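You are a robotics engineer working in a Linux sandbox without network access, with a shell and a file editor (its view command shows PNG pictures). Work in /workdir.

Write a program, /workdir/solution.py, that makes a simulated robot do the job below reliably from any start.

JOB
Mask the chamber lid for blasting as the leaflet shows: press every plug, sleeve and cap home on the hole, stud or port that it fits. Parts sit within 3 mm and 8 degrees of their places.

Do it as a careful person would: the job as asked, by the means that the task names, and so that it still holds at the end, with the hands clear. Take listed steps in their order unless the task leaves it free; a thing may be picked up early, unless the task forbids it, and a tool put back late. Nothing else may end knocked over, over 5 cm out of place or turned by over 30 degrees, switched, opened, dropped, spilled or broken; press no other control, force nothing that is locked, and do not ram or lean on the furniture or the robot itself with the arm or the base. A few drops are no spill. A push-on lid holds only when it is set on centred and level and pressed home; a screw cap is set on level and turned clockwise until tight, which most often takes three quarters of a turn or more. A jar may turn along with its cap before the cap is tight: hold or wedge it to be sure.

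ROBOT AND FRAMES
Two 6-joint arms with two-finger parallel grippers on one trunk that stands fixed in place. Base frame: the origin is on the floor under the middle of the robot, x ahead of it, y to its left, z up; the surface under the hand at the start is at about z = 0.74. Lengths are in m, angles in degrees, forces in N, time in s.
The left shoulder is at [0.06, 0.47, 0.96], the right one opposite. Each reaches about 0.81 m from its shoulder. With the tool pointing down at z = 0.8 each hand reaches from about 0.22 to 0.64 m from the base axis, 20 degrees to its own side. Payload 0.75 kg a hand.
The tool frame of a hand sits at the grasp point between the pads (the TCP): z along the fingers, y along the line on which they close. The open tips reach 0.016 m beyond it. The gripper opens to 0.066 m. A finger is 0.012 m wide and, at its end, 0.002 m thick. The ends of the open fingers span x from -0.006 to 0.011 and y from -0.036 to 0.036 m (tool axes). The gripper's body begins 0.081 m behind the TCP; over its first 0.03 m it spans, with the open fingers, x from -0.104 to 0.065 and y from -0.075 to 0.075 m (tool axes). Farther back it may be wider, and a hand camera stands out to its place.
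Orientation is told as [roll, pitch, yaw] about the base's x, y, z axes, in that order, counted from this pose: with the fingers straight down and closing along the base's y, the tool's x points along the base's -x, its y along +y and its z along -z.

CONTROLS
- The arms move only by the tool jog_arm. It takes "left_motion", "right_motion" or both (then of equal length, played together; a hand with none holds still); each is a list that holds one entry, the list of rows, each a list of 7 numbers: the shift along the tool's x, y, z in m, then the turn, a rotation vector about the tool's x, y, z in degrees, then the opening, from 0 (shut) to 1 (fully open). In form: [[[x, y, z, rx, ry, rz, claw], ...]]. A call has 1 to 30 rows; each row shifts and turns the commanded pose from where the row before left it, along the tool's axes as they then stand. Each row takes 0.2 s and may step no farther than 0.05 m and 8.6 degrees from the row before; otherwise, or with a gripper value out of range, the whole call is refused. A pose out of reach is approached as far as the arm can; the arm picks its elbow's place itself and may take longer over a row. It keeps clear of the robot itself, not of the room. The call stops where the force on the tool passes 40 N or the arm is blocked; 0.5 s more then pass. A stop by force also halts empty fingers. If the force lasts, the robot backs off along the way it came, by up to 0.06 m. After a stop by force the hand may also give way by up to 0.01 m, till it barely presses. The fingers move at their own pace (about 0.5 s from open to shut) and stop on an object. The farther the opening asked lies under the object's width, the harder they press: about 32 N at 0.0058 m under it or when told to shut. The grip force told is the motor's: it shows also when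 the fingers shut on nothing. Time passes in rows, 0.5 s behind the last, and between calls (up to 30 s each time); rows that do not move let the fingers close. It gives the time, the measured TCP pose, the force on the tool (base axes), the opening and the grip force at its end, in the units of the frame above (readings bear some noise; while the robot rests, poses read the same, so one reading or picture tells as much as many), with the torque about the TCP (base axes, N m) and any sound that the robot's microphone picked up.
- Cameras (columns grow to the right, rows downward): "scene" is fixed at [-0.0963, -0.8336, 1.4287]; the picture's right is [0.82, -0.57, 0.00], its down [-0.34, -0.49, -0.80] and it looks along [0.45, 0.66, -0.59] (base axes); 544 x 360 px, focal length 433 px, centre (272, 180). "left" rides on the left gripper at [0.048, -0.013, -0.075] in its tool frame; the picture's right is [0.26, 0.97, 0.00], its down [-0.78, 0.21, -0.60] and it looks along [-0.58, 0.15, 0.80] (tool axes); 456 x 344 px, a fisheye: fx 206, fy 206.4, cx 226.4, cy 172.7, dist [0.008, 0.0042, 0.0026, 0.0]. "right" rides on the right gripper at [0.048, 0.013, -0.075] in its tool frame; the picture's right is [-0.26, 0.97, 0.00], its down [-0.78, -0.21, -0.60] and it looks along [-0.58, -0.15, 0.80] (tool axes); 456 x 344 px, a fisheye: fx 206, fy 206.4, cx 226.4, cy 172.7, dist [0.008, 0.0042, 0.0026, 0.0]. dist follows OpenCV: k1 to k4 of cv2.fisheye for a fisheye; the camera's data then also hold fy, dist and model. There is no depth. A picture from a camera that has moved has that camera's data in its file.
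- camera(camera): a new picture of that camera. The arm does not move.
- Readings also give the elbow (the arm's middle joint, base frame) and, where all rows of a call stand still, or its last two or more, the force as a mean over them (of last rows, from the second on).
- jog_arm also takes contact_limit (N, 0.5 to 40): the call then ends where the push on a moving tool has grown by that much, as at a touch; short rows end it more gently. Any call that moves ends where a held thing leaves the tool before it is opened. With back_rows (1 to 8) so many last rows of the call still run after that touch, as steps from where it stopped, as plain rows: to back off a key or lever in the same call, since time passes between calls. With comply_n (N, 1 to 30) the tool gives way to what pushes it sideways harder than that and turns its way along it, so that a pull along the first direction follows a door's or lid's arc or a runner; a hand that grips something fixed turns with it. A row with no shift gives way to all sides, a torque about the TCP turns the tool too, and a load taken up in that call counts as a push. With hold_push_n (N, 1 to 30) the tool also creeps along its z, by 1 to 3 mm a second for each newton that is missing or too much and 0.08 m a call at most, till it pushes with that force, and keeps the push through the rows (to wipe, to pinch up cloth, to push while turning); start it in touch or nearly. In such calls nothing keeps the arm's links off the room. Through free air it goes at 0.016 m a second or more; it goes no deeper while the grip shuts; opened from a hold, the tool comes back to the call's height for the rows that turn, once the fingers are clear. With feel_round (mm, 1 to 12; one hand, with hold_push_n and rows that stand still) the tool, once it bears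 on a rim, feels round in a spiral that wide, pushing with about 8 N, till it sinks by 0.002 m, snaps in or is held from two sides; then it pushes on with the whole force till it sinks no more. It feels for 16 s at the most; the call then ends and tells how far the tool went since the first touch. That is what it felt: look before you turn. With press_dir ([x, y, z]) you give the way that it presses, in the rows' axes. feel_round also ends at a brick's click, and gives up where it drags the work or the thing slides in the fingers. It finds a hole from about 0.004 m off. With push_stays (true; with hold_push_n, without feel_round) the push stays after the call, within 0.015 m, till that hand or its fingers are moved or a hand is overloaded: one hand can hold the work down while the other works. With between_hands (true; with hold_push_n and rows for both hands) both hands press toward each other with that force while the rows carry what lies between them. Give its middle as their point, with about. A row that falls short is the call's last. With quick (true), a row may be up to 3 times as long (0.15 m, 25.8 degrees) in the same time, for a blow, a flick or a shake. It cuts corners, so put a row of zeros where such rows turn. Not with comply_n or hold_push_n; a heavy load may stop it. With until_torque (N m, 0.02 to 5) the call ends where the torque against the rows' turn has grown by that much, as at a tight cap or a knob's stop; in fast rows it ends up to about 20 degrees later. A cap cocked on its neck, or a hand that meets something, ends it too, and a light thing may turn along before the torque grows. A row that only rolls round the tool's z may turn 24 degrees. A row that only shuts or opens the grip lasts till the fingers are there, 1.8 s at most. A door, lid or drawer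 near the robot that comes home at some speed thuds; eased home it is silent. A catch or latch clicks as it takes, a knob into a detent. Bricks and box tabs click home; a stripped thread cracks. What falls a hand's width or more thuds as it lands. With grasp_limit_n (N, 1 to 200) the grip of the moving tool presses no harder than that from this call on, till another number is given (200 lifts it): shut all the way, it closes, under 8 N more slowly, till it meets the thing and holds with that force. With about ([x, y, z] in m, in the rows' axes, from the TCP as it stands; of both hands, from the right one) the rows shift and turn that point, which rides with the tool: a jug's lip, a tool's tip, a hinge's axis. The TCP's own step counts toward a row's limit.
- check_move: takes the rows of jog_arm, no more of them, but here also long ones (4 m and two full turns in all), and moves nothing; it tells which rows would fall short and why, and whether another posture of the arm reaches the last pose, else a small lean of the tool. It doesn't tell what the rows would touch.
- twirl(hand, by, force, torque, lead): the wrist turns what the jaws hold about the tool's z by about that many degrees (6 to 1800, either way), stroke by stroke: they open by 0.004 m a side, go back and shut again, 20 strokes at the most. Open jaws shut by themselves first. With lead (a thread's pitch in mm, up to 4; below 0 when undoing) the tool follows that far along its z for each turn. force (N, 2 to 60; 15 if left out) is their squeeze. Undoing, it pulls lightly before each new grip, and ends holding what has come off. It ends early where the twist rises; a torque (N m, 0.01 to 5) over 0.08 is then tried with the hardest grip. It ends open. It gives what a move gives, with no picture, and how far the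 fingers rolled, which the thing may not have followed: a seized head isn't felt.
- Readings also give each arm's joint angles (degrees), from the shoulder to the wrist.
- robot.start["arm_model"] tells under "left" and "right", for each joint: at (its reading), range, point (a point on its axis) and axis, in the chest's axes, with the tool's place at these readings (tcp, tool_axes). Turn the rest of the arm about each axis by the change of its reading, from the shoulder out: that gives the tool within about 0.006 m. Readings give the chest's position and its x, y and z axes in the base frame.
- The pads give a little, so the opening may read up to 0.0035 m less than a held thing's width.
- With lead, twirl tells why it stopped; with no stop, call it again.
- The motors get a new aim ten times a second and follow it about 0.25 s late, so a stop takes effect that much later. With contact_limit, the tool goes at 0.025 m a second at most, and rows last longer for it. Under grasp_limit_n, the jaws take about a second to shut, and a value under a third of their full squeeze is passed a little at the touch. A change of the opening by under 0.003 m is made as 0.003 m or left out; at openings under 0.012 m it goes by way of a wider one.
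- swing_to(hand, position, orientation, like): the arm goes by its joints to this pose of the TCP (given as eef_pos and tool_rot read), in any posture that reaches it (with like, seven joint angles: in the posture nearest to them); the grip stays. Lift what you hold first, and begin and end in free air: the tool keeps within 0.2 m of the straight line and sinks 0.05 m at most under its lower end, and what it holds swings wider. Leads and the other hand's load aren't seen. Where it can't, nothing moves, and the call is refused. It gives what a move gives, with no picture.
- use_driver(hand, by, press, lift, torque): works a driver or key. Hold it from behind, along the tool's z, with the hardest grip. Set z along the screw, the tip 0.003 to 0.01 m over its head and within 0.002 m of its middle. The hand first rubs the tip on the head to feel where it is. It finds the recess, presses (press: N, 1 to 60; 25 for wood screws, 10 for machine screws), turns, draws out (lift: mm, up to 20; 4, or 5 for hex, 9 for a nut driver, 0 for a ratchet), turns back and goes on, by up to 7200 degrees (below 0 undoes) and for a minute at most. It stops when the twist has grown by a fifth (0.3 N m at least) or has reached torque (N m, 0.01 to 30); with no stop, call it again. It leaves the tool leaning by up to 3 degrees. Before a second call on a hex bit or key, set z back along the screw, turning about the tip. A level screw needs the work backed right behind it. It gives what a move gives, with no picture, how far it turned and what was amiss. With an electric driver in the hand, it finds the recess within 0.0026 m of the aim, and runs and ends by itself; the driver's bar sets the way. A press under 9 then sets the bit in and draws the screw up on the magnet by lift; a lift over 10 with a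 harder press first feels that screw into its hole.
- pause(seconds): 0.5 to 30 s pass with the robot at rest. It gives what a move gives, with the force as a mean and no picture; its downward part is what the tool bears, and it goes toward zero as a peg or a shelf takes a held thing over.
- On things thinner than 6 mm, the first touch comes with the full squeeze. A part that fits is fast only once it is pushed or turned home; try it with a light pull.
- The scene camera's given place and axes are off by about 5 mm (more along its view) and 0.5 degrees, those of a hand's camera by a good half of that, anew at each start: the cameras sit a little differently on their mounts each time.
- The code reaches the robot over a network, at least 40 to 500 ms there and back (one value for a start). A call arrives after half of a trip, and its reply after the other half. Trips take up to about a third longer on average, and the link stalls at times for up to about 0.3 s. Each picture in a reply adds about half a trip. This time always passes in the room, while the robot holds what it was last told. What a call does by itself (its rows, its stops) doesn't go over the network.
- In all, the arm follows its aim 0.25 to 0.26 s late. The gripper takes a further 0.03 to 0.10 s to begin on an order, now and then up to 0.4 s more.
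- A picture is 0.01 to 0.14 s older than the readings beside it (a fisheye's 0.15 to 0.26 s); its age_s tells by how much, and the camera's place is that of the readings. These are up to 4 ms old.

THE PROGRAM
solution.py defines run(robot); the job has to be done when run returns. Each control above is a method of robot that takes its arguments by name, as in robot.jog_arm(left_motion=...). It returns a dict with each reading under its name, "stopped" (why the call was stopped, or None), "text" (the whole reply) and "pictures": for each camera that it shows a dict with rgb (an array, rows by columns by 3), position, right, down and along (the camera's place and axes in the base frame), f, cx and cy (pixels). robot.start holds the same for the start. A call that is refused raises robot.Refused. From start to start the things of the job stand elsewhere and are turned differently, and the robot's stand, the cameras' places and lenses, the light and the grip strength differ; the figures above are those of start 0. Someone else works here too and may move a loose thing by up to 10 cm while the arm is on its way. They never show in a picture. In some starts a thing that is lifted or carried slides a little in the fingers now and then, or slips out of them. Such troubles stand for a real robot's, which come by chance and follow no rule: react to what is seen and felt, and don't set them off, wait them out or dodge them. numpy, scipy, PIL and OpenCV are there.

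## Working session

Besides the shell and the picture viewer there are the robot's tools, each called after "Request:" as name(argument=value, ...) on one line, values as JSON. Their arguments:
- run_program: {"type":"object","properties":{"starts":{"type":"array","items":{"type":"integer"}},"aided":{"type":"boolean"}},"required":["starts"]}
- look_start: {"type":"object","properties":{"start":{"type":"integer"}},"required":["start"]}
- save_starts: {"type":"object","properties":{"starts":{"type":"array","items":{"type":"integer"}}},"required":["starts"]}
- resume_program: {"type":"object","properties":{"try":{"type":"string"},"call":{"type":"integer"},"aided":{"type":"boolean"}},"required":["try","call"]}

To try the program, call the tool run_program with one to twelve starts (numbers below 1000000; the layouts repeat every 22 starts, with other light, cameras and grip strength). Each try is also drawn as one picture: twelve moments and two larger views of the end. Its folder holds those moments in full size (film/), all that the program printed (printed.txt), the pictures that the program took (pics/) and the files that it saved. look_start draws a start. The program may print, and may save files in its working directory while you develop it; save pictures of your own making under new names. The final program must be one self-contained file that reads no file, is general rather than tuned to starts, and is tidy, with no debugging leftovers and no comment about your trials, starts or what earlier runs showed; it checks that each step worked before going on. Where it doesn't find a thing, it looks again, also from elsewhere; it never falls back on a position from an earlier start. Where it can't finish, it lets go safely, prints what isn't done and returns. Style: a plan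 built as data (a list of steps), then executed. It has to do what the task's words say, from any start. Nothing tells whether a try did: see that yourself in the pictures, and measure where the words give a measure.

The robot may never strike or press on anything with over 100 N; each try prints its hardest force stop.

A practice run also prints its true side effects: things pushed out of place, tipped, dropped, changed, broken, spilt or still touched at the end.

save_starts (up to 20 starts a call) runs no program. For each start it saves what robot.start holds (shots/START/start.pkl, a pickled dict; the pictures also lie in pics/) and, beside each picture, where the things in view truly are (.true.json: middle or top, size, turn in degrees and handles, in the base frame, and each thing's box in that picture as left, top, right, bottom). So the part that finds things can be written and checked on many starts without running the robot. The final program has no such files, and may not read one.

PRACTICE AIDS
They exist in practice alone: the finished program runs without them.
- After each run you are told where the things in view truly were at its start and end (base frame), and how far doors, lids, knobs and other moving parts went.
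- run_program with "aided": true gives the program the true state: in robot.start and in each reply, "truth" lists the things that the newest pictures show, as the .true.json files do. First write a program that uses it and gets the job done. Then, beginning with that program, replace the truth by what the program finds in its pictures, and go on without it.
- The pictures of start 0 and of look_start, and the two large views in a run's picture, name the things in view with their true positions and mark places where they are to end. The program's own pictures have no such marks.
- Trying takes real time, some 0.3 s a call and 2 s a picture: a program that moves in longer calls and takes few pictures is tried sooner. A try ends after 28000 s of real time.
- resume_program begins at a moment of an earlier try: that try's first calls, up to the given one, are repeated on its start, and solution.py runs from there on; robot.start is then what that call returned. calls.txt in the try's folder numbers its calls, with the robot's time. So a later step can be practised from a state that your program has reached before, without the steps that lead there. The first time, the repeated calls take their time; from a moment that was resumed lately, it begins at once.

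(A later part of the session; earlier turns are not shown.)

```bash
cd /workdir && ls runs | tail -12; awk '/== left upright/{f=1} f' runs/027_start142/say.txt | cut -c1-170 | head -150
```

```text
024_start20
025_start20
026_start110
026_start113
027_start133
027_start134
027_start136
027_start142
027_start143
027_start146
027_start150
027_start151
== left upright port 860 t 1994.0
 route 860 [-171.0, 14.3] 3.4 ['r b-25 l25 w57>seat'] 0s
  refit 862 0.99 [-0.1, 0.2, -0.0] -1
  refit 864 0.98 [-0.1, -0.2, 0.2] -1
  took 869 45.9
  held 870 0.75 tip [-0.0, -0.1, -0.5] turn [0.2, 0.3, -0.1]
  held 872 0.99 tip [-0.1, -0.1, 0.2] turn [0.0, -0.4, -0.0]
  held 874 0.67 tip [-0.1, -0.1, 0.2] turn [-0.1, -0.5, 0.0]
  lined 881 [3.3, 0.9, 16.8] tilt 1 F [2, 0, 1] lean 25 lid [-0.1, 0.0, 0.1]
    bear 883 6 0.0 [4.0, 0.6, 6.9] tilt 1 F [2, 0, 10]
    bear 884 5 1.5 [-0.4, 1.1, 10.5] tilt 1 F [-5, 0, 1]
    bear 885 6 2.5 [-0.6, 0.3, 3.2] tilt 2 F [6, 0, 0]
  enter 886 True [4.7, 1.5, 7.2] tilt 1 F [10, 2, -2]
    bear 887 9 0.0 [4.4, 1.9, 7.2] tilt 1 F [1, 0, 0]
    bear 888 13 0.0 [4.4, 1.7, 7.1] tilt 1 F [-1, 0, 13]
    bear 889 16 0.0 [4.3, 1.7, 7.0] tilt 1 F [-2, 1, 14]
    bear 890 14 1.0 [3.7, 1.9, 6.8] tilt 0 F [-5, 0, 9]
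  press 890 NO SNAP [3.7, 1.9, 6.8] tilt 0 F [-5, 0, 9]
  thumb 893
    bear 899 10 0.0 [-3.1, -6.1, -18.4] [-1, -1, 2]
  press 899 NO SNAP top [-3.4, -1.5, -13.5] F [-1, 0, 2]
  thumb 901
    bear 912 10 0.0 [-4.8, -4.7, -18.8] [2, 0, 3]
  press 912 NO SNAP top [-3.5, 1.4, -13.3] F [1, -1, 3]
 fetch 914 red [37.9, 36.1]
  !! TROUBLE 917 fetch a wide cap is not as it was seen
  recover 917
  review 917
   now [0, 0, 0, 0, 1, 2]
 route 919 [135.2, 275.2] inf [] 1s
 fetch 919 red [135.2, 275.2]
  refit 921 1.0 [1.8, -0.3, 0.1] -5
  rough 1.2 left lean 11 slope 0 open 57
  refit 924 0.95 [-0.4, 0.2, 1.4] -4
  refit 926 0.93 [-0.1, 0.1, 0.6] 1
  took 935 45.9
  put_aside 935
  put_down 935
  review 941
   now [0, 0, 0, 0, 1, 2]
 route 943 [-173.9, 41.7] 4.4 ['r b-20 l19 w57>seat'] 0s
  refit 946 0.99 [-0.2, -0.5, 1.2] 1
  refit 948 0.98 [-0.1, -0.2, 0.2] 1
  took 956 45.5
  held 957 1.00 tip [2.9, -0.0, 4.8] turn [0.3, 0.4, -0.1]
  held 959 0.98 tip [-0.2, -0.1, 0.5] turn [-0.2, -0.8, 0.1]
  held 961 0.99 tip [-0.2, -0.1, 0.5] turn [-0.1, -0.7, 0.1]
   REACH 962 line_up right hand out of reach, approached as far as the arm can: row 1 (row 1: the arm is stretched; short by 0.009 m and 1.0 degrees)
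  !! TROUBLE 963 line_up the hand did not get down to the left upright port
  recover 963
  put_aside 963
  put_down 963
  review 969
   now [0, 0, 0, 0, 1, 2]
 route 971 [-170.4, 41.7] 4.9 ['r b20 l20 w57>seat'] 0s
 fetch 971 red [-170.4, 41.7]
  refit 973 1.0 [-0.0, 0.0, -0.0] -3
  rough 0.3 left lean 0 slope 0 open 57
  refit 976 0.87 [-0.3, 0.5, 1.8] 0
  refit 978 0.78 [0.1, 0.4, -0.3] 0
  took 985 45.9
  put_aside 985
  put_down 985
  review 991
   now [0, 0, 0, 0, 1, 2]
 route 993 [-173.5, 42.1] 4.7 ['l b-25 l24 w57>seat'] 0s
  refit 996 1.0 [-0.9, -0.8, 1.6] 3
  !! TROUBLE 998 take a wide cap is not as it was seen
  recover 998
  review 999
   now [0, 0, 0, 0, 1, 2]
 route 1001 [-174.6, 42.0] 3.7 ['l b-25 l24 w57>seat'] 0s
  refit 1003 1.0 [-0.4, -0.8, 1.3] 1
  !! TROUBLE 1005 take a wide cap is not as it was seen
  recover 1005
  review 1006
   now [0, 0, 0, 0, 1, 2]
 route 1008 [-174.7, 42.7] 3.1 ['r b-25 l25 w57>seat'] 0s
 fetch 1008 red [-174.7, 42.7]
  refit 1010 1.0 [0.4, -0.2, 0.3] 0
  rough 0.1 left lean 0 slope 0 open 57
  refit 1013 0.83 [-0.3, 0.5, 1.2] -7
  refit 1015 0.87 [-0.1, 0.1, -0.1] -4
  took 1024 45.9
  put_aside 1024
  put_down 1024
  review 1030
   now [0, 0, 0, 0, 1, 2]
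 route 1032 [-173.3, 43.6] 3.9 ['r b-20 l19 w57>seat'] 0s
  refit 1035 1.0 [-0.2, -0.8, 0.6] -4
  refit 1037 0.98 [0.0, -0.3, 0.4] 0
  took 1041 45.5
  held 1042 0.99 tip [0.1, -0.1, -1.0] turn [0.4, 0.3, -0.1]
  held 1044 0.91 tip [-0.0, -0.0, 0.1] turn [-0.4, -0.1, 0.1]
  held 1046 0.57 tip [-0.0, -0.1, 1.0] turn [-2.2, -6.7, 0.8]
  lined 1051 [0.1, 0.7, 10.5] tilt 0 F [-9, 0, 1] lean 20 lid [-0.3, -0.1, -0.1]
    bear 1053 6 0.0 [2.5, -0.2, 5.3] tilt 1 F [3, -1, 7]
    bear 1054 5 1.5 [0.1, 0.2, 3.0] tilt 0 F [7, 1, 0]
  enter 1054 True [0.1, 0.2, 3.0] tilt 0 F [7, 1, 0]
    bear 1055 9 0.0 [-0.0, 0.1, 2.7] tilt 0 F [-8, -1, 3]
    bear 1056 13 0.0 [-0.1, -0.2, 0.1] tilt 0 F [6, 1, 13]
  press 1056 SNAP [-0.1, -0.2, 0.1] tilt 0 F [6, 1, 13]
== right upright port 1059 t 2422.0
  search 1059
  review 1059
   now [0, 0, 0, 0, 0, 2]
  review 1062
   now [0, 0, 0, 0, 1, 2]
 route 1065 [143.3, 112.5] 5.4 ['l b-45 l44 w57>seat'] 0s
  refit 1068 0.98 [-0.8, -1.6, 0.4] -6
  refit 1070 0.69 [-0.8, 0.6, 0.6] 5
  took 1079 45.5
  held 1080 0.94 tip [-0.2, 0.1, 1.0] turn [0.1, -0.6, -0.1]
  held 1082 0.83 tip [-0.2, 0.0, 0.2] turn [-0.1, -0.3, 0.1]
  held 1084 0.80 tip [-0.2, -0.1, 0.1] turn [0.1, -0.5, -0.1]
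  lined 1091 [-4.4, -2.9, 7.4] tilt 1 F [-6, -3, 3] lean 43 lid [-0.0, 0.0, -0.0]
    bear 1093 6 0.0 [-1.8, -2.3, 6.8] tilt 1 F [-1, 1, 9]
    bear 1094 5 1.5 [-3.4, -3.0, 6.7] tilt 1 F [2, -1, 8]
    bear 1095 6 2.5 [-4.5, -3.0, 6.0] tilt 2 F [-1, 0, 6]
    bear 1096 11 1.2 [-4.1, -1.0, 2.5] tilt 3 F [1, 0, 11]
  enter 1096 True [-4.1, -1.0, 2.5] tilt 3 F [1, 0, 11]
    bear 1097 9 0.0 [-4.1, -1.0, 2.4] tilt 3 F [5, 1, 8]
    bear 1098 13 0.0 [-4.1, -0.9, 2.3] tilt 4 F [-1, -1, 11]
    bear 1099 16 0.0 [-4.1, -0.8, 2.2] tilt 4 F [1, 0, 14]
    bear 1100 14 1.0 [-8.2, -1.6, 1.1] tilt 3 F [-2, 0, 14]
  press 1100 NO SNAP [-8.2, -1.6, 1.1] tilt 3 F [-2, 0, 14]
  thumb 1103
    bear 1112 10 0.0 [0.2, -0.3, -0.1] [-1, -1, 8]
    bear 1113 16 0.0 [0.4, -0.3, -0.3] [1, 1, 17]
    bear 1114 21 0.0 [0.1, -0.1, 0.0] [2, 0, 19]
    bear 1115 25 0.0 [0.2, -0.1, -0.1] [-4, -2, 22]
    bear 1116 28 0.0 [0.1, -0.1, -0.1] [-3, -1, 25]
    bear 1117 22 1.0 [-0.1, 0.3, -0.1] [0, 0, 18]
    bear 1118 30 0.0 [0.0, -0.2, -0.1] [0, 0, 26]
    bear 1119 33 0.0 [-0.1, 0.0, 0.1] [2, 1, 30]
  press 1119 NO SNAP top [3.3, -0.7, 7.1] F [2, -1, 30]
  thumb 1121
    bear 1126 10 0.0 [0.1, -0.0, -0.2] [-2, -2, 10]
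    bear 1127 16 0.0 [0.0, -0.3, -0.1] [-2, -1, 15]
    bear 1128 21 0.0 [0.1, -0.2, -0.1] [4, 3, 22]
    bear 1129 25 0.0 [0.1, 0.0, 0.1] [1, 1, 23]
    bear 1130 28 0.0 [0.3, -0.0, -0.1] [2, 2, 30]
    bear 1131 22 1.0 [-0.1, -0.1, 0.2] [-1, 0, 18]
    bear 1132 30 0.0 [0.2, -0.1, -0.2] [5, 3, 32]
    bear 1133 33 0.0 [-0.1, 0.0, 0.1] [-6, -4, 27]
  press 1133 NO SNAP top [2.2, -1.5, 7.5] F [-7, 1, 27]
 fetch 1135 red [38.0, -36.0]
LATE
END 1136 t 2603.2 cpu 181 unfilled ['right upright port', 'left slanted port', 'right slanted port']
```

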